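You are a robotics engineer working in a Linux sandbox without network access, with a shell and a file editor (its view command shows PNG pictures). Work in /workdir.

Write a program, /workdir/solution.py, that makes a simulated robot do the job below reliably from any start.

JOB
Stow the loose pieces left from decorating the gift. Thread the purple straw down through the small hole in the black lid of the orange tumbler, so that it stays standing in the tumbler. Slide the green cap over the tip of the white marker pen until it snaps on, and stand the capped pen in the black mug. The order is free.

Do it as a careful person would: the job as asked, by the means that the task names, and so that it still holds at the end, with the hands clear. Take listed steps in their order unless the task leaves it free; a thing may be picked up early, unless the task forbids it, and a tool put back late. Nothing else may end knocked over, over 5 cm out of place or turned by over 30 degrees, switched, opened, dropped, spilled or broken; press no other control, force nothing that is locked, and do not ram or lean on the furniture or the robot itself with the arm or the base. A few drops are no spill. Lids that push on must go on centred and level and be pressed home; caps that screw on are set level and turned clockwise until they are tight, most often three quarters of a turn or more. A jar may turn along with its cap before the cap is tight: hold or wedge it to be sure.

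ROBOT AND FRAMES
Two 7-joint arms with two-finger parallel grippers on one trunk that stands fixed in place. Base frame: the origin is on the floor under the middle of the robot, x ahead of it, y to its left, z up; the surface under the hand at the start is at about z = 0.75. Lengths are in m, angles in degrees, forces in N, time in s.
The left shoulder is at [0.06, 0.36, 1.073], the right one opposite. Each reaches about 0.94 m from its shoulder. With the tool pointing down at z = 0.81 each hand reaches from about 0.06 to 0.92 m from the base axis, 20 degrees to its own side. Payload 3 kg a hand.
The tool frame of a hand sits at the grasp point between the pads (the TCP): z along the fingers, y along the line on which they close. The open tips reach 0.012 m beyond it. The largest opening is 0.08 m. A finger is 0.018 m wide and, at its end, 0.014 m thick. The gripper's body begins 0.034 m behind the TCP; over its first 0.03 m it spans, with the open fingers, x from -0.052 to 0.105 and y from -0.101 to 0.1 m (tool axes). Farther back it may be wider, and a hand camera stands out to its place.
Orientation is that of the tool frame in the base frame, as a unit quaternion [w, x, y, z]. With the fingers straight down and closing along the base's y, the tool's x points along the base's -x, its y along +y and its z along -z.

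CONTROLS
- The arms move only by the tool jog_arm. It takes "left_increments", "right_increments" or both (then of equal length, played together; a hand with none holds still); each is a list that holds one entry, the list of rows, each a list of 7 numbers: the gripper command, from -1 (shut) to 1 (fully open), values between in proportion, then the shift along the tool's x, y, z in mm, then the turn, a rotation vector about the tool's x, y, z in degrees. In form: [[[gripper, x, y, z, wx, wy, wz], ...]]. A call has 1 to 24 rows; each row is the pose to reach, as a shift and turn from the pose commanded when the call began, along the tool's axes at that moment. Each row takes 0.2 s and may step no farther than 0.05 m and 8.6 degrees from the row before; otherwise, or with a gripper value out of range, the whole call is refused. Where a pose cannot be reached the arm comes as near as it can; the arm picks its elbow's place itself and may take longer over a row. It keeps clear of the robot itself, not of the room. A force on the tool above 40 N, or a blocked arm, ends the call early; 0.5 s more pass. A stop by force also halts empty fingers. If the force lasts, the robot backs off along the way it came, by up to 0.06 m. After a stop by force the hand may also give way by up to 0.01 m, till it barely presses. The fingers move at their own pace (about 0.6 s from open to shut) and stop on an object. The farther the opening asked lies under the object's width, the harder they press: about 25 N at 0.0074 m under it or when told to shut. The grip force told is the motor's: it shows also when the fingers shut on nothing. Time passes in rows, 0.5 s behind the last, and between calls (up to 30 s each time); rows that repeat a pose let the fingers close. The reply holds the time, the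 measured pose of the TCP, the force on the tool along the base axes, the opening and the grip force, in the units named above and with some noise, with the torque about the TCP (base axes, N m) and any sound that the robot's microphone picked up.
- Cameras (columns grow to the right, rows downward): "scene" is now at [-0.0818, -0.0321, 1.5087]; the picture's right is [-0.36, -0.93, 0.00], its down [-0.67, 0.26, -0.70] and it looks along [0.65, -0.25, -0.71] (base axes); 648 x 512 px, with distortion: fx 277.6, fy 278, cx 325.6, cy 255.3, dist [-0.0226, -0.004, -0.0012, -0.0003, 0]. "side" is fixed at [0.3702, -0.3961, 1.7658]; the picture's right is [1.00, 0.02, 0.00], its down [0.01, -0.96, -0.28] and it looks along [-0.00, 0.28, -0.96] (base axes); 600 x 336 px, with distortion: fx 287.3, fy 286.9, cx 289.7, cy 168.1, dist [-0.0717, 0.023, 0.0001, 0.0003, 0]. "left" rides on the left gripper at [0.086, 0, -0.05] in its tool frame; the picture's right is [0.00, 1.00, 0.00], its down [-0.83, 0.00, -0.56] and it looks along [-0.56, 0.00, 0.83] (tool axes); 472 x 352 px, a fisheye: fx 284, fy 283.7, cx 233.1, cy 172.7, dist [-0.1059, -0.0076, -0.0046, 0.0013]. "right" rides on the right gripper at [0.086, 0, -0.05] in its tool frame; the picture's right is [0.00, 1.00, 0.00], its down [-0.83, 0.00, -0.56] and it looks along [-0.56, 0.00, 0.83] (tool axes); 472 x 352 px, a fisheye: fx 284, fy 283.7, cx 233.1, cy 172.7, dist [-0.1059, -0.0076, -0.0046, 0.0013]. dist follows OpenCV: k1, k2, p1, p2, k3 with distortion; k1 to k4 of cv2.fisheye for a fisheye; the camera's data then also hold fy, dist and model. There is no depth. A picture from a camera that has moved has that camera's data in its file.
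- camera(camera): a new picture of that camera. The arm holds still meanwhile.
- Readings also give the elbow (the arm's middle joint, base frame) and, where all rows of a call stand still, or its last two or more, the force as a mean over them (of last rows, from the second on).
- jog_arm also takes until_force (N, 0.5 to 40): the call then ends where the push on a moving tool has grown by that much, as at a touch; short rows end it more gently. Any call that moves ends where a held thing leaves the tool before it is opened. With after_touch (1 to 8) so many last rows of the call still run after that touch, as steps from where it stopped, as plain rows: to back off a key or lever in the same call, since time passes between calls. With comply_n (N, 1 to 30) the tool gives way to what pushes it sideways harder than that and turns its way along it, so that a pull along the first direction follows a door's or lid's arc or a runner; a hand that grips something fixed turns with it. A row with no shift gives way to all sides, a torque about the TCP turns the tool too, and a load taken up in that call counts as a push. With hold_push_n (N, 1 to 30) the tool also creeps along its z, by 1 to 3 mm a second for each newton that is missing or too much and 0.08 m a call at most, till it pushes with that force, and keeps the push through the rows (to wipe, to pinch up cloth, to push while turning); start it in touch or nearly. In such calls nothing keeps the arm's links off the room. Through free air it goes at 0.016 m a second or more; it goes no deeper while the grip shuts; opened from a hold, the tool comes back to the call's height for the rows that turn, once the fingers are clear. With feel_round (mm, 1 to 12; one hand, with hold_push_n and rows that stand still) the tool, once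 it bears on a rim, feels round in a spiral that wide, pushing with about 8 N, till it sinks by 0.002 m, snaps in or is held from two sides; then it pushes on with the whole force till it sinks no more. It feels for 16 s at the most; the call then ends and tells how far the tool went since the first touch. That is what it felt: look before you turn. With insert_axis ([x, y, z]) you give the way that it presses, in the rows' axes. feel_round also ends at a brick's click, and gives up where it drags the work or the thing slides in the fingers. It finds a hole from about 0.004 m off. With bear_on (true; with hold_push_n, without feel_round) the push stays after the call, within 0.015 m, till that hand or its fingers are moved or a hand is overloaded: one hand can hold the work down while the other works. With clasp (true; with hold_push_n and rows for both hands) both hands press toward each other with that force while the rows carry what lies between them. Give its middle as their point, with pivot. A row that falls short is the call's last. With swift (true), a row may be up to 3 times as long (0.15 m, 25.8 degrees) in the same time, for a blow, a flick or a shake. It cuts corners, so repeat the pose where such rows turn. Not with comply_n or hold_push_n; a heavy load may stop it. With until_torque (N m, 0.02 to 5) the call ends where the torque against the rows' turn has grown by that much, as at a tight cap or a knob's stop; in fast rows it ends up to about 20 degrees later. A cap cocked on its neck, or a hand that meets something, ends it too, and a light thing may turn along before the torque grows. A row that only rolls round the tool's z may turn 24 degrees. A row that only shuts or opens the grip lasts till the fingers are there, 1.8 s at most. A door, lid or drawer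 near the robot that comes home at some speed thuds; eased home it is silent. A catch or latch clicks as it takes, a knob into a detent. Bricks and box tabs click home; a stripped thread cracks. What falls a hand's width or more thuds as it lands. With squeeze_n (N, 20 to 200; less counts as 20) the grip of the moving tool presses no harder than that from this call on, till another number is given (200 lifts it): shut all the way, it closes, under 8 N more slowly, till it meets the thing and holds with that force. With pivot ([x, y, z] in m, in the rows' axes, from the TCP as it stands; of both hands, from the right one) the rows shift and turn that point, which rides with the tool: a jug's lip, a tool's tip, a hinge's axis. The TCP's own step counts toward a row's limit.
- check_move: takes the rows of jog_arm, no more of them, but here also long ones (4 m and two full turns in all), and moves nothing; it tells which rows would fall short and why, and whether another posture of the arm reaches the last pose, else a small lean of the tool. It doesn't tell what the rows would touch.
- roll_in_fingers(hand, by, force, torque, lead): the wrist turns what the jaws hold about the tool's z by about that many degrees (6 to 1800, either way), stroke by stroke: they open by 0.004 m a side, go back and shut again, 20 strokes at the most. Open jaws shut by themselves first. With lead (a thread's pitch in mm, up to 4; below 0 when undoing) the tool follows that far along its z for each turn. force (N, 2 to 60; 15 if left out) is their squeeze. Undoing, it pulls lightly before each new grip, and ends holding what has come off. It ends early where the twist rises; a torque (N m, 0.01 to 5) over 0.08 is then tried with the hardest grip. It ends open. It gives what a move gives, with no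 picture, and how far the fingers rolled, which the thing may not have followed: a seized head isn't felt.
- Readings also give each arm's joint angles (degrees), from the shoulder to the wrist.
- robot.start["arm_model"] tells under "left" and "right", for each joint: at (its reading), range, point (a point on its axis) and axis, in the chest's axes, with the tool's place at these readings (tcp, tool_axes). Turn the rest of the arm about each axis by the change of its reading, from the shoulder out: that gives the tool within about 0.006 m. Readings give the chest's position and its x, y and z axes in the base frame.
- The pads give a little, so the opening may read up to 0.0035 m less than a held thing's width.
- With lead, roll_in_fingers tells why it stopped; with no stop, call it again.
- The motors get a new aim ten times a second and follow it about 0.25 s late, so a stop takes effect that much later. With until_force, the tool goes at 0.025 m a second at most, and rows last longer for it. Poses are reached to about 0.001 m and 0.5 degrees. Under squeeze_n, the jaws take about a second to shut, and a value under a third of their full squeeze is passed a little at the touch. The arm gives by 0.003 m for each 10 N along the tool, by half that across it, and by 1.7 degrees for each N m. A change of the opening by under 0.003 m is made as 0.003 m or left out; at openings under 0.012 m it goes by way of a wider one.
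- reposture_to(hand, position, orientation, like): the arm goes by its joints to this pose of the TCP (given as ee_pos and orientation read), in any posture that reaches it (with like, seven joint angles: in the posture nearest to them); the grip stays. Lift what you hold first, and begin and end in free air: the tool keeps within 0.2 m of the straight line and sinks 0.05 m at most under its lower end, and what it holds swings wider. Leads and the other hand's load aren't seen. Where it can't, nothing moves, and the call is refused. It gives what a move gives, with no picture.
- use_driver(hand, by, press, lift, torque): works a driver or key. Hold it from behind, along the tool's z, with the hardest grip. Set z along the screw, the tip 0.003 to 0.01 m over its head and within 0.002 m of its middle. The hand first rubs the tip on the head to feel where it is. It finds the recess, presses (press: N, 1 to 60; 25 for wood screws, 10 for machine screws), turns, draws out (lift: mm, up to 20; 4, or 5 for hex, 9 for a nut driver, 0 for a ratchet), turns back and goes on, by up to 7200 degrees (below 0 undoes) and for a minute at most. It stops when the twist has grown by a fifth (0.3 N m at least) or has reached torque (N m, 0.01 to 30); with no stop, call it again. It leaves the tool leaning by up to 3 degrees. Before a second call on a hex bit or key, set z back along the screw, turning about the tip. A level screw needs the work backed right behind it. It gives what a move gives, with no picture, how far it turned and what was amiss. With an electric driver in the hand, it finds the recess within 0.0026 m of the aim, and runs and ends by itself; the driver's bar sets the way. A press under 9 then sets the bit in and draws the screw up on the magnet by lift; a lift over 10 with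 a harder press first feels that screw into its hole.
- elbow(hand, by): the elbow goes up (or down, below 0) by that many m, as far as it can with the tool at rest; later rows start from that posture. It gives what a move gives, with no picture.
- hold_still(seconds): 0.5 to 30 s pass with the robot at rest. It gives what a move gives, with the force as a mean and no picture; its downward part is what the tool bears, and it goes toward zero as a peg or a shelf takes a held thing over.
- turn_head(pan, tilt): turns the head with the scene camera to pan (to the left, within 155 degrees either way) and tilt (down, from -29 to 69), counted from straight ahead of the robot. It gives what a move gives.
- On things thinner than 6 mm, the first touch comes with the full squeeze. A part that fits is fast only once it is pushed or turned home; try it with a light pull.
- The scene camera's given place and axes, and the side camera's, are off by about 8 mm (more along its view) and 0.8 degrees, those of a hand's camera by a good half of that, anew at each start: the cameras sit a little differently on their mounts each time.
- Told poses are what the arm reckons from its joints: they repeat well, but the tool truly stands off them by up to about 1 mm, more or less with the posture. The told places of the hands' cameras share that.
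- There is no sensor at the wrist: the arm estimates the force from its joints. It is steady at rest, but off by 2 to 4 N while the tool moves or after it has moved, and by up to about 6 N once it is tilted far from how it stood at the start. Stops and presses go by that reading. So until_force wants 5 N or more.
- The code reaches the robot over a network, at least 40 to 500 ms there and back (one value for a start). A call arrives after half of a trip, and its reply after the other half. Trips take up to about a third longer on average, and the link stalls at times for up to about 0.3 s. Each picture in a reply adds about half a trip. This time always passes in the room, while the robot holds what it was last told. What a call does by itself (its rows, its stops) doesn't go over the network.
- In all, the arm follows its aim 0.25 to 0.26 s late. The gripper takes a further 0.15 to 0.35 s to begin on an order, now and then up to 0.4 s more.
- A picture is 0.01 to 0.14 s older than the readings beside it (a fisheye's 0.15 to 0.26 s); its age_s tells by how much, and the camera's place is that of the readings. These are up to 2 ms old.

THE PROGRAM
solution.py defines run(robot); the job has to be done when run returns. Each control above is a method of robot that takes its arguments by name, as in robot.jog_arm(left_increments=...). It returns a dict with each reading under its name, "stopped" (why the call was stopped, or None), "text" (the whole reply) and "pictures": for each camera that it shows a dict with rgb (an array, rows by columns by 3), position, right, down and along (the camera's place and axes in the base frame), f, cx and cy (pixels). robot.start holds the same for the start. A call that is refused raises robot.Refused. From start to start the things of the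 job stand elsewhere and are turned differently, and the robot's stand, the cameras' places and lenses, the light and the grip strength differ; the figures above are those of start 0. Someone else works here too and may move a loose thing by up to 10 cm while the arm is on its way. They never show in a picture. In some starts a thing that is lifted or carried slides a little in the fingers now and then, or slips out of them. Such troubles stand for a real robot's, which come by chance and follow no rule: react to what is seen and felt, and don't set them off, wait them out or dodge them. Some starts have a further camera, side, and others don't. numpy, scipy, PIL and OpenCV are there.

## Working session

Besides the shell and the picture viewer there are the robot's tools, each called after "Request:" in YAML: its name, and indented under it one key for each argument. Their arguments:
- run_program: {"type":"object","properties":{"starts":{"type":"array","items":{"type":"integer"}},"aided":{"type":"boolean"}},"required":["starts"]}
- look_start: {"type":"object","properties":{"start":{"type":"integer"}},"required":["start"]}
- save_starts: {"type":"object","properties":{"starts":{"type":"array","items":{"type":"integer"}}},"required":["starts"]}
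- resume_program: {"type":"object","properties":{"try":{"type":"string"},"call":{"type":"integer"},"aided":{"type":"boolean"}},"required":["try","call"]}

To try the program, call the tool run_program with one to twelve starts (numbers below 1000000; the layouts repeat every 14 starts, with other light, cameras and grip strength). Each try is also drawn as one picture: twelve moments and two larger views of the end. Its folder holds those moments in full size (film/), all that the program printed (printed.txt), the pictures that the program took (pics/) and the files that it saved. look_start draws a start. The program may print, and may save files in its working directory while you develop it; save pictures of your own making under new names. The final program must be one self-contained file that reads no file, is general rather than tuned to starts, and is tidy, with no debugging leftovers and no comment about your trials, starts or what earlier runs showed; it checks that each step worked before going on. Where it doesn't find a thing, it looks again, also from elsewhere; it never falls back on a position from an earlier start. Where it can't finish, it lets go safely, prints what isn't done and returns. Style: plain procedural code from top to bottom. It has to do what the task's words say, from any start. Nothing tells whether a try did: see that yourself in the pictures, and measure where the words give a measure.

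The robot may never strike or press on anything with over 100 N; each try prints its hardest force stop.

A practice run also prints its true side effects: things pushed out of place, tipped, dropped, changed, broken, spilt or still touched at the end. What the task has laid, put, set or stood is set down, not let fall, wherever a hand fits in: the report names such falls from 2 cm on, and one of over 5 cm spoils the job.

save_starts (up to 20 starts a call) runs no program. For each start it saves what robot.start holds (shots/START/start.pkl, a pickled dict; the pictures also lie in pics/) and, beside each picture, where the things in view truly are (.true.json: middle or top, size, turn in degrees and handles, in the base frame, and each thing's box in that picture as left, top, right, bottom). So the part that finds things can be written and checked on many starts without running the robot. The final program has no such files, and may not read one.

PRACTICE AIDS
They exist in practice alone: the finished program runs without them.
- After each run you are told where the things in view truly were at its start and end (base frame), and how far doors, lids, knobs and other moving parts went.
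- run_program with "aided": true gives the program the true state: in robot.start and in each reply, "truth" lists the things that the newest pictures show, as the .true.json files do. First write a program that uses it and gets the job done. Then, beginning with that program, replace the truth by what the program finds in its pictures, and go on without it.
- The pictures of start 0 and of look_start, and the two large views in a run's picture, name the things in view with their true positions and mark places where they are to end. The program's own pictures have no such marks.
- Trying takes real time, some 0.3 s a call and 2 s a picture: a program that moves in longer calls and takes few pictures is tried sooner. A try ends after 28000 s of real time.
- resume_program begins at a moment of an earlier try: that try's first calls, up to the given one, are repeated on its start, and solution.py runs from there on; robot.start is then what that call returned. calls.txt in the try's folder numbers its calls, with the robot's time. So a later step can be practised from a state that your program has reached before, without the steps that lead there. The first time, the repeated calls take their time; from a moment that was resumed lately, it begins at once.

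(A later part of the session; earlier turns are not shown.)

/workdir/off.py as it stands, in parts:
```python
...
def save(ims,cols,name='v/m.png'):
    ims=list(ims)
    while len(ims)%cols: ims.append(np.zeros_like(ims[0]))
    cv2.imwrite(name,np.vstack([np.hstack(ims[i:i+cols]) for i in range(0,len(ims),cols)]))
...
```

Request:
run_program:
  starts: [49,50,51,52,53,54,55,56]

```text
start 49: the program ran to its end; ended at 211 s after 119 calls; force stops 0; side effects: none; picture: runs/021_start49/film.png
truly, at the start (base frame, m): straw middle [0.329, -0.304, 0.754], turned 166.0 degrees; straw hole top [0.4, -0.05, 0.754], turned -100.0 degrees; marker pen middle [0.349, 0.179, 0.758], turned 1.0 degrees; mug top [0.503, 0.217, 0.757], turned 156.0 degrees; candy corn plush toy middle [0.703, 0.192, 0.894]; mug middle [0.487, 0.224, 0.797], turned 156.0 degrees; pouch of peanut butter cups middle [0.605, -0.225, 0.847], turned -112.0 degrees; black bath bomb box middle [0.698, 0.152, 0.804], turned -79.0 degrees; wooden gift tag middle [0.54, 0.375, 0.752], turned -82.0 degrees; navy box lid middle [0.806, 0.166, 0.862], turned -78.0 degrees; pouch of crispy chocolates middle [0.75, -0.315, 0.845], turned -102.0 degrees; wooden gift tag middle [0.62, 0.4, 0.752], turned -140.0 degrees; navy gift box middle [0.806, 0.166, 0.816], turned -78.0 degrees; marker cap middle [0.367, 0.21, 0.773], turned -90.0 degrees; tumbler lid middle [0.4, -0.05, 0.92], turned -90.0 degrees; bath bomb box flap middle [0.723, 0.028, 0.803], turned to 0.0 degrees (shut 0.0, open 150.0)
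truly, at the end (base frame, m): straw middle [0.4, -0.051, 0.869], turned 65.0 degrees; straw hole top [0.4, -0.05, 0.754], turned -100.0 degrees; marker pen middle [0.503, 0.217, 0.816], turned -91.0 degrees; mug top [0.503, 0.217, 0.757], turned 156.0 degrees; marker cap middle [0.503, 0.217, 0.868], turned -127.0 degrees; wooden gift tag middle [0.54, 0.375, 0.752], turned -82.0 degrees; mug middle [0.487, 0.224, 0.797], turned 156.0 degrees; pouch of peanut butter cups middle [0.605, -0.225, 0.847], turned -112.0 degrees; wooden gift tag middle [0.62, 0.4, 0.752], turned -140.0 degrees; wrapped peanut butter cup middle [0.614, -0.596, 0.762], turned 70.0 degrees; wrapped peanut butter cup middle [0.598, -0.637, 0.762], turned 110.0 degrees; candy bowl middle [0.63, -0.625, 0.781], turned -90.0 degrees; candy jar lid middle [0.75, -0.5, 0.862], turned -90.0 degrees; tumbler lid middle [0.4, -0.05, 0.92], turned -90.0 degrees; wrapped peanut butter cup middle [0.652, -0.6, 0.762], turned 30.0 degrees; wrapped peanut butter cup middle [0.633, -0.629, 0.762], turned -90.0 degrees
truly, parts that move: bath bomb box flap turns from 0 (shut) to 150 (open) degrees: 0 at the start, 0 to 0 on the way, 0 at the end

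start 50: the program ran to its end; ended at 221 s after 118 calls; force stops 0; side effects: none; picture: runs/021_start50/film.png
truly, at the start (base frame, m): straw middle [0.404, -0.322, 0.754], turned -62.0 degrees; straw hole top [0.45, 0.0, 0.754], turned -100.0 degrees; marker pen middle [0.399, 0.229, 0.758], turned 1.0 degrees; mug top [0.543, 0.294, 0.757], turned 28.0 degrees; pouch of peanut butter cups middle [0.655, -0.175, 0.847], turned -112.0 degrees; mug middle [0.559, 0.302, 0.797], turned 28.0 degrees; marker cap middle [0.417, 0.26, 0.773], turned -90.0 degrees; tumbler lid middle [0.45, 0.0, 0.92], turned -90.0 degrees; pouch of crispy chocolates middle [0.8, -0.265, 0.845], turned -102.0 degrees; wooden gift tag middle [0.59, 0.425, 0.752], turned -82.0 degrees; halloween tumbler middle [0.45, 0.0, 0.836], turned -90.0 degrees; candy corn plush toy middle [0.753, 0.242, 0.894]; black bath bomb box middle [0.748, 0.202, 0.804], turned -79.0 degrees; candy jar lid middle [0.8, -0.45, 0.862], turned -90.0 degrees; wooden gift tag middle [0.67, 0.45, 0.752], turned -140.0 degrees; bath bomb box flap middle [0.773, 0.078, 0.803], turned to 0.0 degrees (shut 0.0, open 150.0)
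truly, at the end (base frame, m): straw middle [0.45, 0.001, 0.869], turned 123.0 degrees; straw hole top [0.45, 0.0, 0.754], turned -100.0 degrees; marker pen middle [0.542, 0.294, 0.816], turned -53.0 degrees; mug top [0.543, 0.294, 0.757], turned 28.0 degrees; marker cap middle [0.542, 0.294, 0.868], turned -99.0 degrees; mug middle [0.559, 0.302, 0.797], turned 28.0 degrees; wooden gift tag middle [0.59, 0.425, 0.752], turned -82.0 degrees; wooden gift tag middle [0.67, 0.45, 0.752], turned -140.0 degrees; wrapped peanut butter cup middle [0.664, -0.546, 0.762], turned 70.0 degrees; wrapped peanut butter cup middle [0.648, -0.587, 0.762], turned 110.0 degrees; candy bowl middle [0.68, -0.575, 0.781], turned -90.0 degrees; pouch of peanut butter cups middle [0.655, -0.175, 0.847], turned -112.0 degrees; wrapped peanut butter cup middle [0.683, -0.579, 0.762], turned -90.0 degrees; wrapped peanut butter cup middle [0.702, -0.55, 0.762], turned 30.0 degrees; candy jar lid middle [0.8, -0.45, 0.862], turned -90.0 degrees; wrapped peanut butter cup middle [0.691, -0.609, 0.762], turned -50.0 degrees
truly, parts that move: bath bomb box flap turns from 0 (shut) to 150 (open) degrees: 0 at the start, 0 to 0 on the way, 0 at the end

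start 51: the program ran to its end; ended at 230 s after 120 calls; force stops 0; side effects: none; picture: runs/021_start51/film.png
truly, at the start (base frame, m): straw middle [0.383, -0.418, 0.754], turned 141.0 degrees; straw hole top [0.45, 0.0, 0.754], turned -100.0 degrees; marker pen middle [0.399, 0.229, 0.758], turned 1.0 degrees; mug top [0.538, 0.177, 0.757], turned -65.0 degrees; mug middle [0.546, 0.161, 0.797], turned -65.0 degrees; tumbler lid middle [0.45, 0.0, 0.92], turned -90.0 degrees; pouch of peanut butter cups middle [0.655, -0.175, 0.847], turned -112.0 degrees; marker cap middle [0.417, 0.26, 0.773], turned -90.0 degrees; halloween tumbler middle [0.45, 0.0, 0.836], turned -90.0 degrees; candy corn plush toy middle [0.753, 0.242, 0.894]; black bath bomb box middle [0.748, 0.202, 0.804], turned -79.0 degrees; bath bomb box flap middle [0.773, 0.078, 0.803], turned to 0.0 degrees (shut 0.0, open 150.0); pouch of crispy chocolates middle [0.8, -0.265, 0.845], turned -102.0 degrees; wooden gift tag middle [0.59, 0.425, 0.752], turned -82.0 degrees; navy box lid middle [0.856, 0.216, 0.862], turned -78.0 degrees; wooden gift tag middle [0.67, 0.45, 0.752], turned -140.0 degrees
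truly, at the end (base frame, m): straw middle [0.451, -0.001, 0.869], turned 123.0 degrees; straw hole top [0.45, 0.0, 0.754], turned -100.0 degrees; marker pen middle [0.538, 0.176, 0.816], turned -18.0 degrees; mug top [0.538, 0.177, 0.757], turned -65.0 degrees; wooden gift tag middle [0.59, 0.425, 0.752], turned -82.0 degrees; marker cap middle [0.538, 0.176, 0.868], turned -29.0 degrees; wooden gift tag middle [0.67, 0.45, 0.752], turned -140.0 degrees; mug middle [0.546, 0.161, 0.797], turned -65.0 degrees; wrapped peanut butter cup middle [0.664, -0.546, 0.762], turned 70.0 degrees; wrapped peanut butter cup middle [0.648, -0.587, 0.762], turned 110.0 degrees; candy bowl middle [0.68, -0.575, 0.781], turned -90.0 degrees; pouch of peanut butter cups middle [0.655, -0.175, 0.847], turned -112.0 degrees; wrapped peanut butter cup middle [0.683, -0.579, 0.762], turned -90.0 degrees; wrapped peanut butter cup middle [0.702, -0.55, 0.762], turned 30.0 degrees; candy jar lid middle [0.8, -0.45, 0.862], turned -90.0 degrees; wrapped peanut butter cup middle [0.691, -0.609, 0.762], turned -50.0 degrees
truly, parts that move: bath bomb box flap turns from 0 (shut) to 150 (open) degrees: 0 at the start, 0 to 0 on the way, 0 at the end

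start 52: the program ran to its end; ended at 308 s after 141 calls; force stops 0; side effects: none; picture: runs/021_start52/film.png
truly, at the start (base frame, m): straw middle [0.503, -0.404, 0.754], turned -30.0 degrees; straw hole top [0.5, -0.05, 0.754], turned -100.0 degrees; marker pen middle [0.449, 0.179, 0.758], turned 1.0 degrees; mug middle [0.594, 0.172, 0.797], turned -19.0 degrees; marker cap middle [0.467, 0.21, 0.773], turned -90.0 degrees; pouch of peanut butter cups middle [0.705, -0.225, 0.847], turned -112.0 degrees; tumbler lid middle [0.5, -0.05, 0.92], turned -90.0 degrees; wooden gift tag middle [0.64, 0.375, 0.752], turned -82.0 degrees; candy corn plush toy middle [0.803, 0.192, 0.894]; black bath bomb box middle [0.798, 0.152, 0.804], turned -79.0 degrees; halloween tumbler middle [0.5, -0.05, 0.836], turned -90.0 degrees; wooden gift tag middle [0.72, 0.4, 0.752], turned -140.0 degrees; pouch of crispy chocolates middle [0.85, -0.315, 0.845], turned -102.0 degrees; candy jar lid middle [0.85, -0.5, 0.862], turned -90.0 degrees; navy box lid middle [0.906, 0.166, 0.862], turned -78.0 degrees; bath bomb box flap middle [0.823, 0.028, 0.803], turned to 0.0 degrees (shut 0.0, open 150.0)
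truly, at the end (base frame, m): straw middle [0.5, -0.049, 0.869], turned -105.0 degrees; straw hole top [0.5, -0.05, 0.754], turned -100.0 degrees; marker pen middle [0.577, 0.178, 0.816], turned -73.0 degrees; mug top [0.577, 0.178, 0.757], turned -19.0 degrees; wooden gift tag middle [0.64, 0.375, 0.752], turned -82.0 degrees; marker cap middle [0.577, 0.178, 0.868], turned -119.0 degrees; pouch of peanut butter cups middle [0.705, -0.225, 0.847], turned -112.0 degrees; wooden gift tag middle [0.72, 0.4, 0.752], turned -140.0 degrees; mug middle [0.594, 0.172, 0.797], turned -19.0 degrees; wrapped peanut butter cup middle [0.714, -0.596, 0.762], turned 70.0 degrees; wrapped peanut butter cup middle [0.698, -0.637, 0.762], turned 110.0 degrees; tumbler lid middle [0.5, -0.05, 0.92], turned -90.0 degrees; candy bowl middle [0.73, -0.625, 0.781], turned -90.0 degrees; candy jar lid middle [0.85, -0.5, 0.862], turned -90.0 degrees; wrapped peanut butter cup middle [0.752, -0.6, 0.762], turned 30.0 degrees; wrapped peanut butter cup middle [0.733, -0.629, 0.762], turned -90.0 degrees
truly, parts that move: bath bomb box flap turns from 0 (shut) to 150 (open) degrees: 0 at the start, 0 to 0 on the way, 0 at the end

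start 53: the program ran to its end; ended at 219 s after 118 calls; force stops 0; side effects: none; picture: runs/021_start53/film.png
truly, at the start (base frame, m): straw middle [0.421, -0.449, 0.754], turned -177.0 degrees; straw hole top [0.45, -0.05, 0.754], turned -100.0 degrees; marker pen middle [0.399, 0.179, 0.758], turned 1.0 degrees; mug top [0.542, 0.132, 0.757], turned -88.0 degrees; pouch of peanut butter cups middle [0.655, -0.225, 0.847], turned -112.0 degrees; candy corn plush toy middle [0.753, 0.192, 0.894]; black bath bomb box middle [0.748, 0.152, 0.804], turned -79.0 degrees; mug middle [0.543, 0.114, 0.797], turned -88.0 degrees; pouch of crispy chocolates middle [0.8, -0.315, 0.845], turned -102.0 degrees; navy box lid middle [0.856, 0.166, 0.862], turned -78.0 degrees; tumbler lid middle [0.45, -0.05, 0.92], turned -90.0 degrees; bath bomb box flap middle [0.773, 0.028, 0.803], turned to 0.0 degrees (shut 0.0, open 150.0); candy jar lid middle [0.8, -0.5, 0.862], turned -90.0 degrees; navy gift box middle [0.856, 0.166, 0.816], turned -78.0 degrees; halloween tumbler middle [0.45, -0.05, 0.836], turned -90.0 degrees; marker cap middle [0.417, 0.21, 0.773], turned -90.0 degrees
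truly, at the end (base frame, m): straw middle [0.451, -0.05, 0.869], turned 144.0 degrees; straw hole top [0.45, -0.05, 0.754], turned -100.0 degrees; marker pen middle [0.544, 0.131, 0.816], turned -92.0 degrees; mug top [0.542, 0.132, 0.757], turned -88.0 degrees; wooden gift tag middle [0.59, 0.375, 0.752], turned -82.0 degrees; wooden gift tag middle [0.67, 0.4, 0.752], turned -140.0 degrees; pouch of peanut butter cups middle [0.655, -0.225, 0.847], turned -112.0 degrees; marker cap middle [0.544, 0.131, 0.868], turned -128.0 degrees; wrapped peanut butter cup middle [0.664, -0.596, 0.762], turned 70.0 degrees; mug middle [0.543, 0.114, 0.797], turned -88.0 degrees; wrapped peanut butter cup middle [0.648, -0.637, 0.762], turned 110.0 degrees; candy bowl middle [0.68, -0.625, 0.781], turned -90.0 degrees; tumbler lid middle [0.45, -0.05, 0.92], turned -90.0 degrees; candy jar lid middle [0.8, -0.5, 0.862], turned -90.0 degrees; wrapped peanut butter cup middle [0.702, -0.6, 0.762], turned 30.0 degrees; wrapped peanut butter cup middle [0.683, -0.629, 0.762], turned -90.0 degrees
truly, parts that move: bath bomb box flap turns from 0 (shut) to 150 (open) degrees: 0 at the start, 0 to 0 on the way, 0 at the end

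start 54: the program ran to its end; ended at 243 s after 121 calls; force stops 0; side effects: none; picture: runs/021_start54/film.png
truly, at the start (base frame, m): straw middle [0.413, -0.474, 0.754], turned 89.0 degrees; straw hole top [0.45, -0.1, 0.754], turned -100.0 degrees; marker pen middle [0.399, 0.129, 0.758], turned 1.0 degrees; mug top [0.568, 0.169, 0.757], turned -76.0 degrees; pouch of peanut butter cups middle [0.655, -0.275, 0.847], turned -112.0 degrees; tumbler lid middle [0.45, -0.1, 0.92], turned -90.0 degrees; mug middle [0.572, 0.152, 0.797], turned -76.0 degrees; candy corn plush toy middle [0.753, 0.142, 0.894]; pouch of crispy chocolates middle [0.8, -0.365, 0.845], turned -102.0 degrees; marker cap middle [0.417, 0.16, 0.773], turned -90.0 degrees; halloween tumbler middle [0.45, -0.1, 0.836], turned -90.0 degrees; black bath bomb box middle [0.748, 0.102, 0.804], turned -79.0 degrees; candy jar lid middle [0.8, -0.55, 0.862], turned -90.0 degrees; navy box lid middle [0.856, 0.116, 0.862], turned -78.0 degrees; bath bomb box flap middle [0.773, -0.022, 0.803], turned to 0.0 degrees (shut 0.0, open 150.0); candy jar middle [0.8, -0.55, 0.807], turned -90.0 degrees
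truly, at the end (base frame, m): straw middle [0.451, -0.1, 0.869], turned 167.0 degrees; straw hole top [0.45, -0.1, 0.754], turned -100.0 degrees; marker pen middle [0.569, 0.168, 0.816], turned -88.0 degrees; mug top [0.568, 0.169, 0.757], turned -76.0 degrees; wooden gift tag middle [0.59, 0.325, 0.752], turned -82.0 degrees; pouch of peanut butter cups middle [0.655, -0.275, 0.847], turned -112.0 degrees; marker cap middle [0.569, 0.168, 0.868], turned -139.0 degrees; tumbler lid middle [0.45, -0.1, 0.92], turned -90.0 degrees; wooden gift tag middle [0.67, 0.35, 0.752], turned -140.0 degrees; mug middle [0.572, 0.152, 0.797], turned -76.0 degrees; halloween tumbler middle [0.45, -0.1, 0.836], turned -90.0 degrees; boo basket middle [0.715, 0.61, 0.846], turned -87.0 degrees; wrapped peanut butter cup middle [0.664, -0.646, 0.762], turned 70.0 degrees; pouch of crispy chocolates middle [0.8, -0.365, 0.845], turned -102.0 degrees; candy jar lid middle [0.8, -0.55, 0.862], turned -90.0 degrees; wrapped peanut butter cup middle [0.648, -0.687, 0.762], turned 110.0 degrees
truly, parts that move: bath bomb box flap turns from 0 (shut) to 150 (open) degrees: 0 at the start, 0 to 0 on the way, 0 at the end

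start 55: the program ran to its end; ended at 351 s after 185 calls; force stops 0; side effects: none; picture: runs/021_start55/film.png
truly, at the start (base frame, m): straw middle [0.428, -0.413, 0.754], turned 9.0 degrees; straw hole top [0.4, -0.05, 0.754], turned -100.0 degrees; marker pen middle [0.349, 0.179, 0.758], turned 1.0 degrees; mug top [0.506, 0.269, 0.757], turned -66.0 degrees; pouch of peanut butter cups middle [0.605, -0.225, 0.847], turned -112.0 degrees; candy corn plush toy middle [0.703, 0.192, 0.894]; mug middle [0.513, 0.253, 0.797], turned -66.0 degrees; pouch of crispy chocolates middle [0.75, -0.315, 0.845], turned -102.0 degrees; black bath bomb box middle [0.698, 0.152, 0.804], turned -79.0 degrees; tumbler lid middle [0.4, -0.05, 0.92], turned -90.0 degrees; wooden gift tag middle [0.54, 0.375, 0.752], turned -82.0 degrees; navy box lid middle [0.806, 0.166, 0.862], turned -78.0 degrees; wooden gift tag middle [0.62, 0.4, 0.752], turned -140.0 degrees; marker cap middle [0.367, 0.21, 0.773], turned -90.0 degrees; halloween tumbler middle [0.4, -0.05, 0.836], turned -90.0 degrees; navy gift box middle [0.806, 0.166, 0.816], turned -78.0 degrees
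truly, at the end (base frame, m): straw middle [0.399, -0.049, 0.869], turned 88.0 degrees; straw hole top [0.4, -0.05, 0.754], turned -100.0 degrees; marker pen middle [0.504, 0.269, 0.816], turned -54.0 degrees; mug top [0.506, 0.269, 0.757], turned -65.0 degrees; marker cap middle [0.504, 0.269, 0.868], turned 56.0 degrees; mug middle [0.513, 0.253, 0.797], turned -65.0 degrees; wooden gift tag middle [0.54, 0.375, 0.752], turned -82.0 degrees; wooden gift tag middle [0.62, 0.4, 0.752], turned -140.0 degrees; pouch of peanut butter cups middle [0.605, -0.225, 0.847], turned -112.0 degrees; wrapped peanut butter cup middle [0.614, -0.596, 0.762], turned 70.0 degrees; wrapped peanut butter cup middle [0.598, -0.637, 0.762], turned 110.0 degrees; candy bowl middle [0.63, -0.625, 0.781], turned -90.0 degrees; candy jar lid middle [0.75, -0.5, 0.862], turned -90.0 degrees; tumbler lid middle [0.4, -0.05, 0.92], turned -90.0 degrees; wrapped peanut butter cup middle [0.653, -0.599, 0.762], turned 30.0 degrees; wrapped peanut butter cup middle [0.633, -0.629, 0.762], turned -90.0 degrees
truly, parts that move: bath bomb box flap turns from 0 (shut) to 150 (open) degrees: 0 at the start, 0 to 0 on the way, 0 at the end
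Setback: the right hand didn't get through (the held thing left the tool)

start 56: the program ran to its end; ended at 214 s after 124 calls; force stops 0; side effects: none; picture: runs/021_start56/film.png
truly, at the start (base frame, m): straw middle [0.422, -0.481, 0.754], turned -157.0 degrees; straw hole top [0.45, -0.1, 0.754], turned -100.0 degrees; marker pen middle [0.399, 0.129, 0.758], turned 1.0 degrees; mug top [0.583, 0.191, 0.757], turned -89.0 degrees; tumbler lid middle [0.45, -0.1, 0.92], turned -90.0 degrees; candy corn plush toy middle [0.753, 0.142, 0.894]; mug middle [0.583, 0.173, 0.797], turned -89.0 degrees; halloween tumbler middle [0.45, -0.1, 0.836], turned -90.0 degrees; pouch of peanut butter cups middle [0.655, -0.275, 0.847], turned -112.0 degrees; marker cap middle [0.417, 0.16, 0.773], turned -90.0 degrees; black bath bomb box middle [0.748, 0.102, 0.804], turned -79.0 degrees; navy box lid middle [0.856, 0.116, 0.862], turned -78.0 degrees; bath bomb box flap middle [0.773, -0.022, 0.803], turned to 0.0 degrees (shut 0.0, open 150.0); wooden gift tag middle [0.59, 0.325, 0.752], turned -82.0 degrees; navy gift box middle [0.856, 0.116, 0.816], turned -78.0 degrees; wooden gift tag middle [0.67, 0.35, 0.752], turned -140.0 degrees
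truly, at the end (base frame, m): straw middle [0.45, -0.1, 0.869], turned -65.0 degrees; straw hole top [0.45, -0.1, 0.754], turned -100.0 degrees; marker pen middle [0.583, 0.19, 0.816], turned -80.0 degrees; mug top [0.583, 0.191, 0.757], turned -89.0 degrees; marker cap middle [0.583, 0.19, 0.868], turned -110.0 degrees; wooden gift tag middle [0.59, 0.325, 0.752], turned -82.0 degrees; pouch of peanut butter cups middle [0.655, -0.275, 0.847], turned -112.0 degrees; tumbler lid middle [0.45, -0.1, 0.92], turned -90.0 degrees; wooden gift tag middle [0.67, 0.35, 0.752], turned -140.0 degrees; mug middle [0.583, 0.173, 0.797], turned -89.0 degrees; halloween tumbler middle [0.45, -0.1, 0.836], turned -90.0 degrees; boo basket middle [0.715, 0.61, 0.846], turned -87.0 degrees; wrapped peanut butter cup middle [0.664, -0.646, 0.762], turned 70.0 degrees; pouch of crispy chocolates middle [0.8, -0.365, 0.845], turned -102.0 degrees; candy jar lid middle [0.8, -0.55, 0.862], turned -90.0 degrees; wrapped peanut butter cup middle [0.648, -0.687, 0.762], turned 110.0 degrees
truly, parts that move: bath bomb box flap turns from 0 (shut) to 150 (open) degrees: 0 at the start, 0 to 0 on the way, 0 at the end
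```

View /workdir/runs/021_start55/film.png

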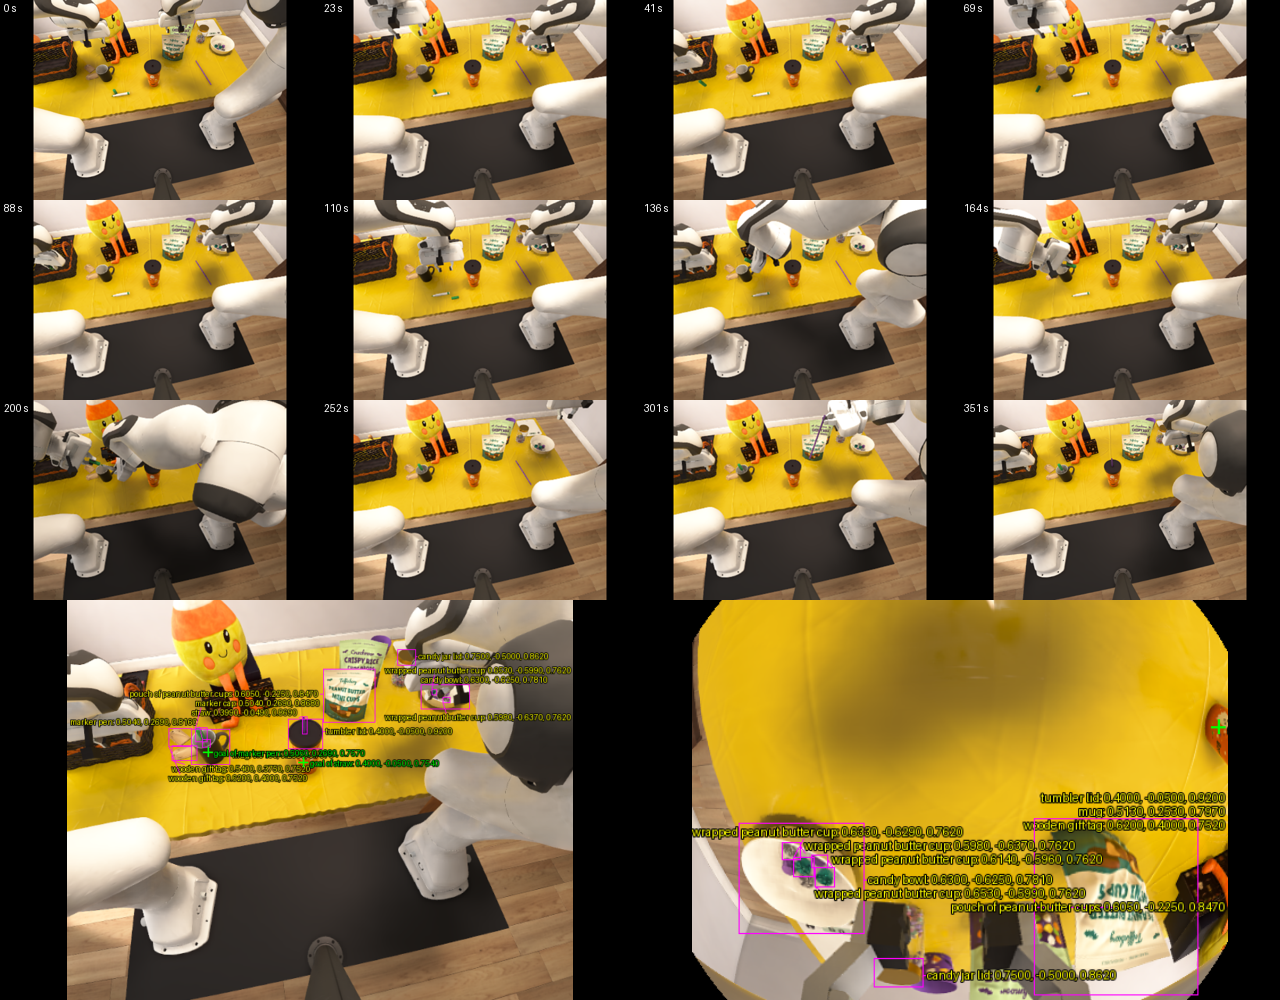

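Request:
run_program:
  starts: [1001,2346,30117,45678,77777,123456,250001,500010]

```text
start 1001: the program ran to its end; ended at 235 s after 124 calls; force stops 0; side effects: none; picture: runs/022_start1001/film.png
truly, at the start (base frame, m): straw middle [0.329, -0.304, 0.754], turned 166.0 degrees; straw hole top [0.4, -0.05, 0.754], turned -100.0 degrees; marker pen middle [0.349, 0.179, 0.758], turned 1.0 degrees; mug top [0.503, 0.217, 0.757], turned 156.0 degrees; candy corn plush toy middle [0.703, 0.192, 0.894]; tumbler lid middle [0.4, -0.05, 0.92], turned -90.0 degrees; mug middle [0.487, 0.224, 0.797], turned 156.0 degrees; pouch of peanut butter cups middle [0.605, -0.225, 0.847], turned -112.0 degrees; black bath bomb box middle [0.698, 0.152, 0.804], turned -79.0 degrees; navy box lid middle [0.806, 0.166, 0.862], turned -78.0 degrees; halloween tumbler middle [0.4, -0.05, 0.836], turned -90.0 degrees; wooden gift tag middle [0.54, 0.375, 0.752], turned -82.0 degrees; wooden gift tag middle [0.62, 0.4, 0.752], turned -140.0 degrees; navy gift box middle [0.806, 0.166, 0.816], turned -78.0 degrees; marker cap middle [0.367, 0.21, 0.773], turned -90.0 degrees; bath bomb box flap middle [0.723, 0.028, 0.803], turned to 0.0 degrees (shut 0.0, open 150.0)
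truly, at the end (base frame, m): straw middle [0.4, -0.051, 0.869], turned -22.0 degrees; straw hole top [0.4, -0.05, 0.754], turned -100.0 degrees; marker pen middle [0.504, 0.216, 0.816], turned -99.0 degrees; marker cap middle [0.504, 0.216, 0.868], turned -128.0 degrees; wooden gift tag middle [0.54, 0.375, 0.752], turned -82.0 degrees; mug middle [0.487, 0.224, 0.797], turned 156.0 degrees; pouch of peanut butter cups middle [0.605, -0.225, 0.847], turned -112.0 degrees; wooden gift tag middle [0.62, 0.4, 0.752], turned -140.0 degrees; wrapped peanut butter cup middle [0.614, -0.596, 0.762], turned 70.0 degrees; wrapped peanut butter cup middle [0.598, -0.637, 0.762], turned 110.0 degrees; candy bowl middle [0.63, -0.625, 0.781], turned -90.0 degrees; candy jar lid middle [0.75, -0.5, 0.862], turned -90.0 degrees; tumbler lid middle [0.4, -0.05, 0.92], turned -90.0 degrees; wrapped peanut butter cup middle [0.652, -0.6, 0.762], turned 30.0 degrees; wrapped peanut butter cup middle [0.633, -0.629, 0.762], turned -90.0 degrees; pouch of crispy chocolates middle [0.75, -0.315, 0.845], turned -102.0 degrees
truly, parts that move: bath bomb box flap turns from 0 (shut) to 150 (open) degrees: 0 at the start, 0 to 0 on the way, 0 at the end

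start 2346: the program ran to its end; ended at 216 s after 125 calls; force stops 0; side effects: none; picture: runs/022_start2346/film.png
truly, at the start (base frame, m): straw middle [0.404, -0.322, 0.754], turned -62.0 degrees; straw hole top [0.45, 0.0, 0.754], turned -100.0 degrees; marker pen middle [0.399, 0.229, 0.758], turned 1.0 degrees; mug top [0.543, 0.294, 0.757], turned 28.0 degrees; tumbler lid middle [0.45, 0.0, 0.92], turned -90.0 degrees; mug middle [0.559, 0.302, 0.797], turned 28.0 degrees; halloween tumbler middle [0.45, 0.0, 0.836], turned -90.0 degrees; candy corn plush toy middle [0.753, 0.242, 0.894]; pouch of peanut butter cups middle [0.655, -0.175, 0.847], turned -112.0 degrees; wooden gift tag middle [0.59, 0.425, 0.752], turned -82.0 degrees; black bath bomb box middle [0.748, 0.202, 0.804], turned -79.0 degrees; marker cap middle [0.417, 0.26, 0.773], turned -90.0 degrees; wooden gift tag middle [0.67, 0.45, 0.752], turned -140.0 degrees; navy box lid middle [0.856, 0.216, 0.862], turned -78.0 degrees; navy gift box middle [0.856, 0.216, 0.816], turned -78.0 degrees; bath bomb box flap middle [0.773, 0.078, 0.803], turned to 0.0 degrees (shut 0.0, open 150.0)
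truly, at the end (base frame, m): straw middle [0.449, 0.0, 0.869], turned 164.0 degrees; straw hole top [0.45, 0.0, 0.754], turned -100.0 degrees; marker pen middle [0.544, 0.294, 0.816], turned -54.0 degrees; mug top [0.543, 0.294, 0.757], turned 28.0 degrees; marker cap middle [0.544, 0.294, 0.868], turned -54.0 degrees; mug middle [0.559, 0.302, 0.797], turned 28.0 degrees; wooden gift tag middle [0.59, 0.425, 0.752], turned -82.0 degrees; wooden gift tag middle [0.67, 0.45, 0.752], turned -140.0 degrees; wrapped peanut butter cup middle [0.664, -0.546, 0.762], turned 70.0 degrees; wrapped peanut butter cup middle [0.648, -0.587, 0.762], turned 110.0 degrees; candy bowl middle [0.68, -0.575, 0.781], turned -90.0 degrees; pouch of peanut butter cups middle [0.655, -0.175, 0.847], turned -112.0 degrees; wrapped peanut butter cup middle [0.683, -0.579, 0.762], turned -90.0 degrees; wrapped peanut butter cup middle [0.702, -0.55, 0.762], turned 30.0 degrees; candy jar lid middle [0.8, -0.45, 0.862], turned -90.0 degrees; wrapped peanut butter cup middle [0.691, -0.609, 0.762], turned -50.0 degrees
truly, parts that move: bath bomb box flap turns from 0 (shut) to 150 (open) degrees: 0 at the start, 0 to 0 on the way, 0 at the end

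start 30117: the program ran to its end; ended at 231 s after 125 calls; force stops 0; side effects: none; picture: runs/022_start30117/film.png
truly, at the start (base frame, m): straw middle [0.477, -0.378, 0.754], turned 136.0 degrees; straw hole top [0.45, -0.05, 0.754], turned -100.0 degrees; marker pen middle [0.399, 0.179, 0.758], turned 1.0 degrees; mug top [0.567, 0.256, 0.757], turned -179.0 degrees; tumbler lid middle [0.45, -0.05, 0.92], turned -90.0 degrees; candy corn plush toy middle [0.753, 0.192, 0.894]; mug middle [0.549, 0.256, 0.797], turned -179.0 degrees; halloween tumbler middle [0.45, -0.05, 0.836], turned -90.0 degrees; pouch of peanut butter cups middle [0.655, -0.225, 0.847], turned -112.0 degrees; wooden gift tag middle [0.59, 0.375, 0.752], turned -82.0 degrees; black bath bomb box middle [0.748, 0.152, 0.804], turned -79.0 degrees; wooden gift tag middle [0.67, 0.4, 0.752], turned -140.0 degrees; navy box lid middle [0.856, 0.166, 0.862], turned -78.0 degrees; marker cap middle [0.417, 0.21, 0.773], turned -90.0 degrees; navy gift box middle [0.856, 0.166, 0.816], turned -78.0 degrees; bath bomb box flap middle [0.773, 0.028, 0.803], turned to 0.0 degrees (shut 0.0, open 150.0)
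truly, at the end (base frame, m): straw middle [0.45, -0.051, 0.869], turned -97.0 degrees; straw hole top [0.45, -0.05, 0.754], turned -100.0 degrees; marker pen middle [0.568, 0.255, 0.816], turned -119.0 degrees; marker cap middle [0.568, 0.255, 0.868], turned 178.0 degrees; wooden gift tag middle [0.59, 0.375, 0.752], turned -82.0 degrees; mug middle [0.549, 0.256, 0.797], turned -179.0 degrees; pouch of peanut butter cups middle [0.655, -0.225, 0.847], turned -112.0 degrees; wooden gift tag middle [0.67, 0.4, 0.752], turned -140.0 degrees; wrapped peanut butter cup middle [0.664, -0.596, 0.762], turned 70.0 degrees; wrapped peanut butter cup middle [0.648, -0.637, 0.762], turned 110.0 degrees; candy bowl middle [0.68, -0.625, 0.781], turned -90.0 degrees; tumbler lid middle [0.45, -0.05, 0.92], turned -90.0 degrees; candy jar lid middle [0.8, -0.5, 0.862], turned -90.0 degrees; wrapped peanut butter cup middle [0.703, -0.599, 0.762], turned 30.0 degrees; wrapped peanut butter cup middle [0.683, -0.629, 0.762], turned -90.0 degrees; pouch of crispy chocolates middle [0.8, -0.315, 0.845], turned -102.0 degrees
truly, parts that move: bath bomb box flap turns from 0 (shut) to 150 (open) degrees: 0 at the start, 0 to 0 on the way, 0 at the end

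start 45678: the program ran to its end; ended at 1039 s after 568 calls; force stops 0; side effects: none; picture: runs/022_start45678/film.png
truly, at the start (base frame, m): straw middle [0.503, -0.404, 0.754], turned -30.0 degrees; straw hole top [0.5, -0.05, 0.754], turned -100.0 degrees; marker pen middle [0.449, 0.179, 0.758], turned 1.0 degrees; mug top [0.577, 0.178, 0.757], turned -19.0 degrees; mug middle [0.594, 0.172, 0.797], turned -19.0 degrees; marker cap middle [0.467, 0.21, 0.773], turned -90.0 degrees; tumbler lid middle [0.5, -0.05, 0.92], turned -90.0 degrees; halloween tumbler middle [0.5, -0.05, 0.836], turned -90.0 degrees; pouch of peanut butter cups middle [0.705, -0.225, 0.847], turned -112.0 degrees; wooden gift tag middle [0.64, 0.375, 0.752], turned -82.0 degrees; black bath bomb box middle [0.798, 0.152, 0.804], turned -79.0 degrees; candy corn plush toy middle [0.803, 0.192, 0.894]; wooden gift tag middle [0.72, 0.4, 0.752], turned -140.0 degrees; bath bomb box flap middle [0.823, 0.028, 0.803], turned to 0.0 degrees (shut 0.0, open 150.0); navy box lid middle [0.906, 0.166, 0.862], turned -78.0 degrees; pouch of crispy chocolates middle [0.85, -0.315, 0.845], turned -102.0 degrees
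truly, at the end (base frame, m): straw middle [0.499, -0.05, 0.869], turned -15.0 degrees; straw hole top [0.5, -0.05, 0.754], turned -100.0 degrees; marker pen middle [0.577, 0.178, 0.816], turned 7.0 degrees; mug top [0.577, 0.178, 0.757], turned -19.0 degrees; wooden gift tag middle [0.64, 0.375, 0.752], turned -82.0 degrees; marker cap middle [0.577, 0.178, 0.868], turned -135.0 degrees; pouch of peanut butter cups middle [0.705, -0.225, 0.847], turned -112.0 degrees; wooden gift tag middle [0.72, 0.4, 0.752], turned -140.0 degrees; mug middle [0.594, 0.172, 0.797], turned -19.0 degrees; wrapped peanut butter cup middle [0.714, -0.596, 0.762], turned 70.0 degrees; wrapped peanut butter cup middle [0.698, -0.637, 0.762], turned 110.0 degrees; candy bowl middle [0.73, -0.625, 0.781], turned -90.0 degrees; tumbler lid middle [0.5, -0.05, 0.92], turned -90.0 degrees; candy jar lid middle [0.85, -0.5, 0.862], turned -90.0 degrees; wrapped peanut butter cup middle [0.752, -0.6, 0.762], turned 30.0 degrees; wrapped peanut butter cup middle [0.733, -0.629, 0.762], turned -90.0 degrees
truly, parts that move: bath bomb box flap turns from 0 (shut) to 150 (open) degrees: 0 at the start, 0 to 0 on the way, 0 at the end
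Setback: the left hand couldn't rise (the held thing left the tool)
Setback: the fingers missed the cap
Setback: something is in the way to the cap
Setback: the cap won't go over the pen's neck
Setback: the cap won't go over the pen's neck
Setback: the cap won't go over the pen's neck
Setback: the left hand didn't get through (the held thing left the tool)

start 77777: the program ran to its end; ended at 244 s after 126 calls; force stops 0; side effects: none; picture: runs/022_start77777/film.png
truly, at the start (base frame, m): straw middle [0.329, -0.304, 0.754], turned 166.0 degrees; straw hole top [0.4, -0.05, 0.754], turned -100.0 degrees; marker pen middle [0.349, 0.179, 0.758], turned 1.0 degrees; mug top [0.503, 0.217, 0.757], turned 156.0 degrees; tumbler lid middle [0.4, -0.05, 0.92], turned -90.0 degrees; mug middle [0.487, 0.224, 0.797], turned 156.0 degrees; pouch of peanut butter cups middle [0.605, -0.225, 0.847], turned -112.0 degrees; candy corn plush toy middle [0.703, 0.192, 0.894]; halloween tumbler middle [0.4, -0.05, 0.836], turned -90.0 degrees; black bath bomb box middle [0.698, 0.152, 0.804], turned -79.0 degrees; wooden gift tag middle [0.54, 0.375, 0.752], turned -82.0 degrees; marker cap middle [0.367, 0.21, 0.773], turned -90.0 degrees; wooden gift tag middle [0.62, 0.4, 0.752], turned -140.0 degrees; navy box lid middle [0.806, 0.166, 0.862], turned -78.0 degrees; navy gift box middle [0.806, 0.166, 0.816], turned -78.0 degrees; bath bomb box flap middle [0.723, 0.028, 0.803], turned to 0.0 degrees (shut 0.0, open 150.0)
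truly, at the end (base frame, m): straw middle [0.399, -0.05, 0.869], turned 22.0 degrees; straw hole top [0.4, -0.05, 0.754], turned -100.0 degrees; marker pen middle [0.503, 0.217, 0.816], turned -93.0 degrees; marker cap middle [0.503, 0.217, 0.868], turned -128.0 degrees; wooden gift tag middle [0.54, 0.375, 0.752], turned -82.0 degrees; mug middle [0.487, 0.224, 0.797], turned 156.0 degrees; wooden gift tag middle [0.62, 0.4, 0.752], turned -140.0 degrees; pouch of peanut butter cups middle [0.605, -0.225, 0.847], turned -112.0 degrees; wrapped peanut butter cup middle [0.614, -0.596, 0.762], turned 70.0 degrees; wrapped peanut butter cup middle [0.598, -0.637, 0.762], turned 110.0 degrees; candy bowl middle [0.63, -0.625, 0.781], turned -90.0 degrees; candy jar lid middle [0.75, -0.5, 0.862], turned -90.0 degrees; tumbler lid middle [0.4, -0.05, 0.92], turned -90.0 degrees; wrapped peanut butter cup middle [0.652, -0.6, 0.762], turned 30.0 degrees; wrapped peanut butter cup middle [0.633, -0.629, 0.762], turned -90.0 degrees; pouch of crispy chocolates middle [0.75, -0.315, 0.845], turned -102.0 degrees
truly, parts that move: bath bomb box flap turns from 0 (shut) to 150 (open) degrees: 0 at the start, 0 to 0 on the way, 0 at the end

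start 123456: the program ran to its end; ended at 258 s after 141 calls; force stops 0; side effects: none; picture: runs/022_start123456/film.png
truly, at the start (base frame, m): straw middle [0.398, -0.238, 0.754], turned 29.0 degrees; straw hole top [0.4, 0.0, 0.754], turned -100.0 degrees; marker pen middle [0.349, 0.229, 0.758], turned 1.0 degrees; mug top [0.503, 0.285, 0.757], turned -105.0 degrees; pouch of peanut butter cups middle [0.605, -0.175, 0.847], turned -112.0 degrees; tumbler lid middle [0.4, 0.0, 0.92], turned -90.0 degrees; halloween tumbler middle [0.4, 0.0, 0.836], turned -90.0 degrees; candy corn plush toy middle [0.703, 0.242, 0.894]; mug middle [0.498, 0.268, 0.797], turned -105.0 degrees; pouch of crispy chocolates middle [0.75, -0.265, 0.845], turned -102.0 degrees; bath bomb box flap middle [0.723, 0.078, 0.803], turned to 0.0 degrees (shut 0.0, open 150.0); wooden gift tag middle [0.54, 0.425, 0.752], turned -82.0 degrees; wooden gift tag middle [0.62, 0.45, 0.752], turned -140.0 degrees; black bath bomb box middle [0.698, 0.202, 0.804], turned -79.0 degrees; navy box lid middle [0.806, 0.216, 0.862], turned -78.0 degrees; marker cap middle [0.367, 0.26, 0.773], turned -90.0 degrees
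truly, at the end (base frame, m): straw middle [0.401, 0.0, 0.869], turned -166.0 degrees; straw hole top [0.4, 0.0, 0.754], turned -100.0 degrees; marker pen middle [0.503, 0.285, 0.816], turned -86.0 degrees; marker cap middle [0.503, 0.285, 0.868], turned -90.0 degrees; mug middle [0.498, 0.268, 0.797], turned -105.0 degrees; wooden gift tag middle [0.54, 0.425, 0.752], turned -82.0 degrees; wooden gift tag middle [0.62, 0.45, 0.752], turned -140.0 degrees; wrapped peanut butter cup middle [0.614, -0.546, 0.762], turned 70.0 degrees; wrapped peanut butter cup middle [0.598, -0.587, 0.762], turned 110.0 degrees; candy bowl middle [0.63, -0.575, 0.781], turned -90.0 degrees; pouch of peanut butter cups middle [0.605, -0.175, 0.847], turned -112.0 degrees; wrapped peanut butter cup middle [0.633, -0.579, 0.762], turned -90.0 degrees; wrapped peanut butter cup middle [0.653, -0.549, 0.762], turned 30.0 degrees; candy jar lid middle [0.75, -0.45, 0.862], turned -90.0 degrees; wrapped peanut butter cup middle [0.641, -0.609, 0.762], turned -50.0 degrees; wrapped peanut butter cup middle [0.665, -0.585, 0.762], turned -10.0 degrees
truly, parts that move: bath bomb box flap turns from 0 (shut) to 150 (open) degrees: 0 at the start, 0 to 0 on the way, 0 at the end

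start 250001: the program ran to its end; ended at 862 s after 459 calls; force stops 6, the hardest at 57 N; side effects: tumbler tipped; tumbler was pushed out of place; picture: runs/022_start250001/film.png
truly, at the start (base frame, m): straw middle [0.477, -0.378, 0.754], turned 135.0 degrees; straw hole top [0.45, -0.05, 0.754], turned -100.0 degrees; marker pen middle [0.399, 0.179, 0.758], turned 1.0 degrees; mug top [0.567, 0.256, 0.757], turned -179.0 degrees; mug middle [0.549, 0.255, 0.797], turned -179.0 degrees; pouch of peanut butter cups middle [0.655, -0.225, 0.847], turned -112.0 degrees; tumbler lid middle [0.45, -0.05, 0.92], turned -90.0 degrees; candy corn plush toy middle [0.753, 0.192, 0.894]; marker cap middle [0.417, 0.21, 0.773], turned -90.0 degrees; black bath bomb box middle [0.748, 0.152, 0.804], turned -79.0 degrees; halloween tumbler middle [0.45, -0.05, 0.836], turned -90.0 degrees; wooden gift tag middle [0.59, 0.375, 0.752], turned -82.0 degrees; pouch of crispy chocolates middle [0.8, -0.315, 0.845], turned -102.0 degrees; navy box lid middle [0.856, 0.166, 0.862], turned -78.0 degrees; wooden gift tag middle [0.67, 0.4, 0.752], turned -140.0 degrees; bath bomb box flap middle [0.773, 0.028, 0.803], turned to 0.0 degrees (shut 0.0, open 150.0)
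truly, at the end (base frame, m): straw middle [0.477, -0.378, 0.754], turned 135.0 degrees; straw hole top [0.417, -0.058, 0.783], turned -15.0 degrees; marker pen middle [0.338, 0.169, 0.758], turned 10.0 degrees; mug top [0.567, 0.256, 0.757], turned -179.0 degrees; marker cap middle [0.409, 0.263, 0.773], turned -151.0 degrees; wooden gift tag middle [0.59, 0.375, 0.752], turned -82.0 degrees; mug middle [0.549, 0.255, 0.797], turned -179.0 degrees; tumbler lid middle [0.387, -0.22, 0.799], turned -13.0 degrees; wooden gift tag middle [0.67, 0.4, 0.752], turned -140.0 degrees; pouch of peanut butter cups middle [0.655, -0.225, 0.847], turned -112.0 degrees; halloween tumbler middle [0.402, -0.138, 0.791], turned -13.0 degrees; wrapped peanut butter cup middle [0.664, -0.596, 0.762], turned 70.0 degrees; wrapped peanut butter cup middle [0.648, -0.637, 0.762], turned 110.0 degrees; candy bowl middle [0.68, -0.625, 0.781], turned -90.0 degrees; candy jar lid middle [0.8, -0.5, 0.862], turned -90.0 degrees; wrapped peanut butter cup middle [0.702, -0.6, 0.762], turned 30.0 degrees
truly, parts that move: bath bomb box flap turns from 0 (shut) to 150 (open) degrees: 0 at the start, 0 to 0 on the way, 0 at the end
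Setback: the pen can't be made out in the fingers
Setback: the pen can't be made out in the fingers
Setback: something is in the way of the pen
Setback: something is in the way of the pen
Setback: something is in the way of the pen
Setback: something is in the way of the pen
Setback: something is in the way of the pen
Setback: something is in the way of the pen
Not done: the capped pen is not in the mug
Setback: something is in the way of the pen
Setback: something is in the way of the pen
Setback: something is in the way of the pen
Setback: the right hand didn't get through (the held thing left the tool)
Setback: the lid is nowhere to be seen
Setback: the lid is nowhere to be seen
Setback: the lid is nowhere to be seen
Setback: the lid is nowhere to be seen
Not done: the straw is not in the tumbler

start 500010: the program ran to its end; ended at 268 s after 121 calls; force stops 0; side effects: none; picture: runs/022_start500010/film.png
truly, at the start (base frame, m): straw middle [0.422, -0.481, 0.754], turned -157.0 degrees; straw hole top [0.45, -0.1, 0.754], turned -100.0 degrees; marker pen middle [0.399, 0.129, 0.758], turned 1.0 degrees; mug top [0.583, 0.191, 0.757], turned -89.0 degrees; candy corn plush toy middle [0.753, 0.142, 0.894]; tumbler lid middle [0.45, -0.1, 0.92], turned -90.0 degrees; mug middle [0.583, 0.173, 0.797], turned -89.0 degrees; halloween tumbler middle [0.45, -0.1, 0.836], turned -90.0 degrees; black bath bomb box middle [0.748, 0.102, 0.804], turned -79.0 degrees; navy box lid middle [0.856, 0.116, 0.862], turned -78.0 degrees; pouch of peanut butter cups middle [0.655, -0.275, 0.847], turned -112.0 degrees; marker cap middle [0.417, 0.16, 0.773], turned -90.0 degrees; wooden gift tag middle [0.59, 0.325, 0.752], turned -82.0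 degrees; bath bomb box flap middle [0.773, -0.022, 0.803], turned to 0.0 degrees (shut 0.0, open 150.0); navy gift box middle [0.856, 0.116, 0.816], turned -78.0 degrees; wooden gift tag middle [0.67, 0.35, 0.752], turned -140.0 degrees
truly, at the end (base frame, m): straw middle [0.449, -0.1, 0.869], turned 35.0 degrees; straw hole top [0.45, -0.1, 0.754], turned -100.0 degrees; marker pen middle [0.582, 0.19, 0.816], turned -106.0 degrees; marker cap middle [0.582, 0.19, 0.868], turned -93.0 degrees; wooden gift tag middle [0.59, 0.325, 0.752], turned -82.0 degrees; pouch of peanut butter cups middle [0.655, -0.275, 0.847], turned -112.0 degrees; tumbler lid middle [0.45, -0.1, 0.92], turned -90.0 degrees; wooden gift tag middle [0.67, 0.35, 0.752], turned -140.0 degrees; mug middle [0.583, 0.173, 0.797], turned -89.0 degrees; halloween tumbler middle [0.45, -0.1, 0.836], turned -90.0 degrees; boo basket middle [0.715, 0.61, 0.846], turned -87.0 degrees; wrapped peanut butter cup middle [0.664, -0.646, 0.762], turned 70.0 degrees; pouch of crispy chocolates middle [0.8, -0.365, 0.845], turned -102.0 degrees; candy jar lid middle [0.8, -0.55, 0.862], turned -90.0 degrees; wrapped peanut butter cup middle [0.648, -0.687, 0.762], turned 110.0 degrees; candy bowl middle [0.68, -0.675, 0.781], turned -90.0 degrees
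truly, parts that move: bath bomb box flap turns from 0 (shut) to 150 (open) degrees: 0 at the start, 0 to 0 on the way, 0 at the end
```

```bash
cd /workdir && ls runs/022_start250001/pics | grep png | head -30 | tr '\n' ' '; cat > pm.py <<'EOF'
# pm.py RUN cols scale name...   (program pictures by number)
import sys,glob
from PIL import Image, ImageDraw
run,cols,sc=sys.argv[1],int(sys.argv[2]),float(sys.argv[3])
fs=[(glob.glob(f'runs/{run}/film/{int(n[1:]):02d}_*.png') if n[0]=='f' else glob.glob(f'runs/{run}/pics/{int(n):03d}_*.png'))[0] for n in sys.argv[4:]]
W,H=int(472*sc),int(352*sc)
out=Image.new('RGB',(cols*W,-(-len(fs)//cols)*H))
for k,f in enumerate(fs):
    im=Image.open(f).convert('RGB').resize((W,H),Image.LANCZOS); ImageDraw.Draw(im).text((5,5),f.split('/')[-1]); out.paste(im,(W*(k%cols),H*(k//cols)))
out.save('v/m.png')
EOF
```

```text
000_left.png 000_right.png 000_scene.png 000_side.png 002_left.png 005_right.png 007_left.png 009_right.png 012_left.png 015_right.png 019_left.png 024_left.png 033_right.png 039_right.png 051_left.png 052_right.png 062_left.png 065_right.png 067_left.png 070_right.png 077_left.png 078_right.png 087_left.png 089_right.png 091_left.png 094_right.png 118_left.png 120_right.png 123_left.png 125_right.png 
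```

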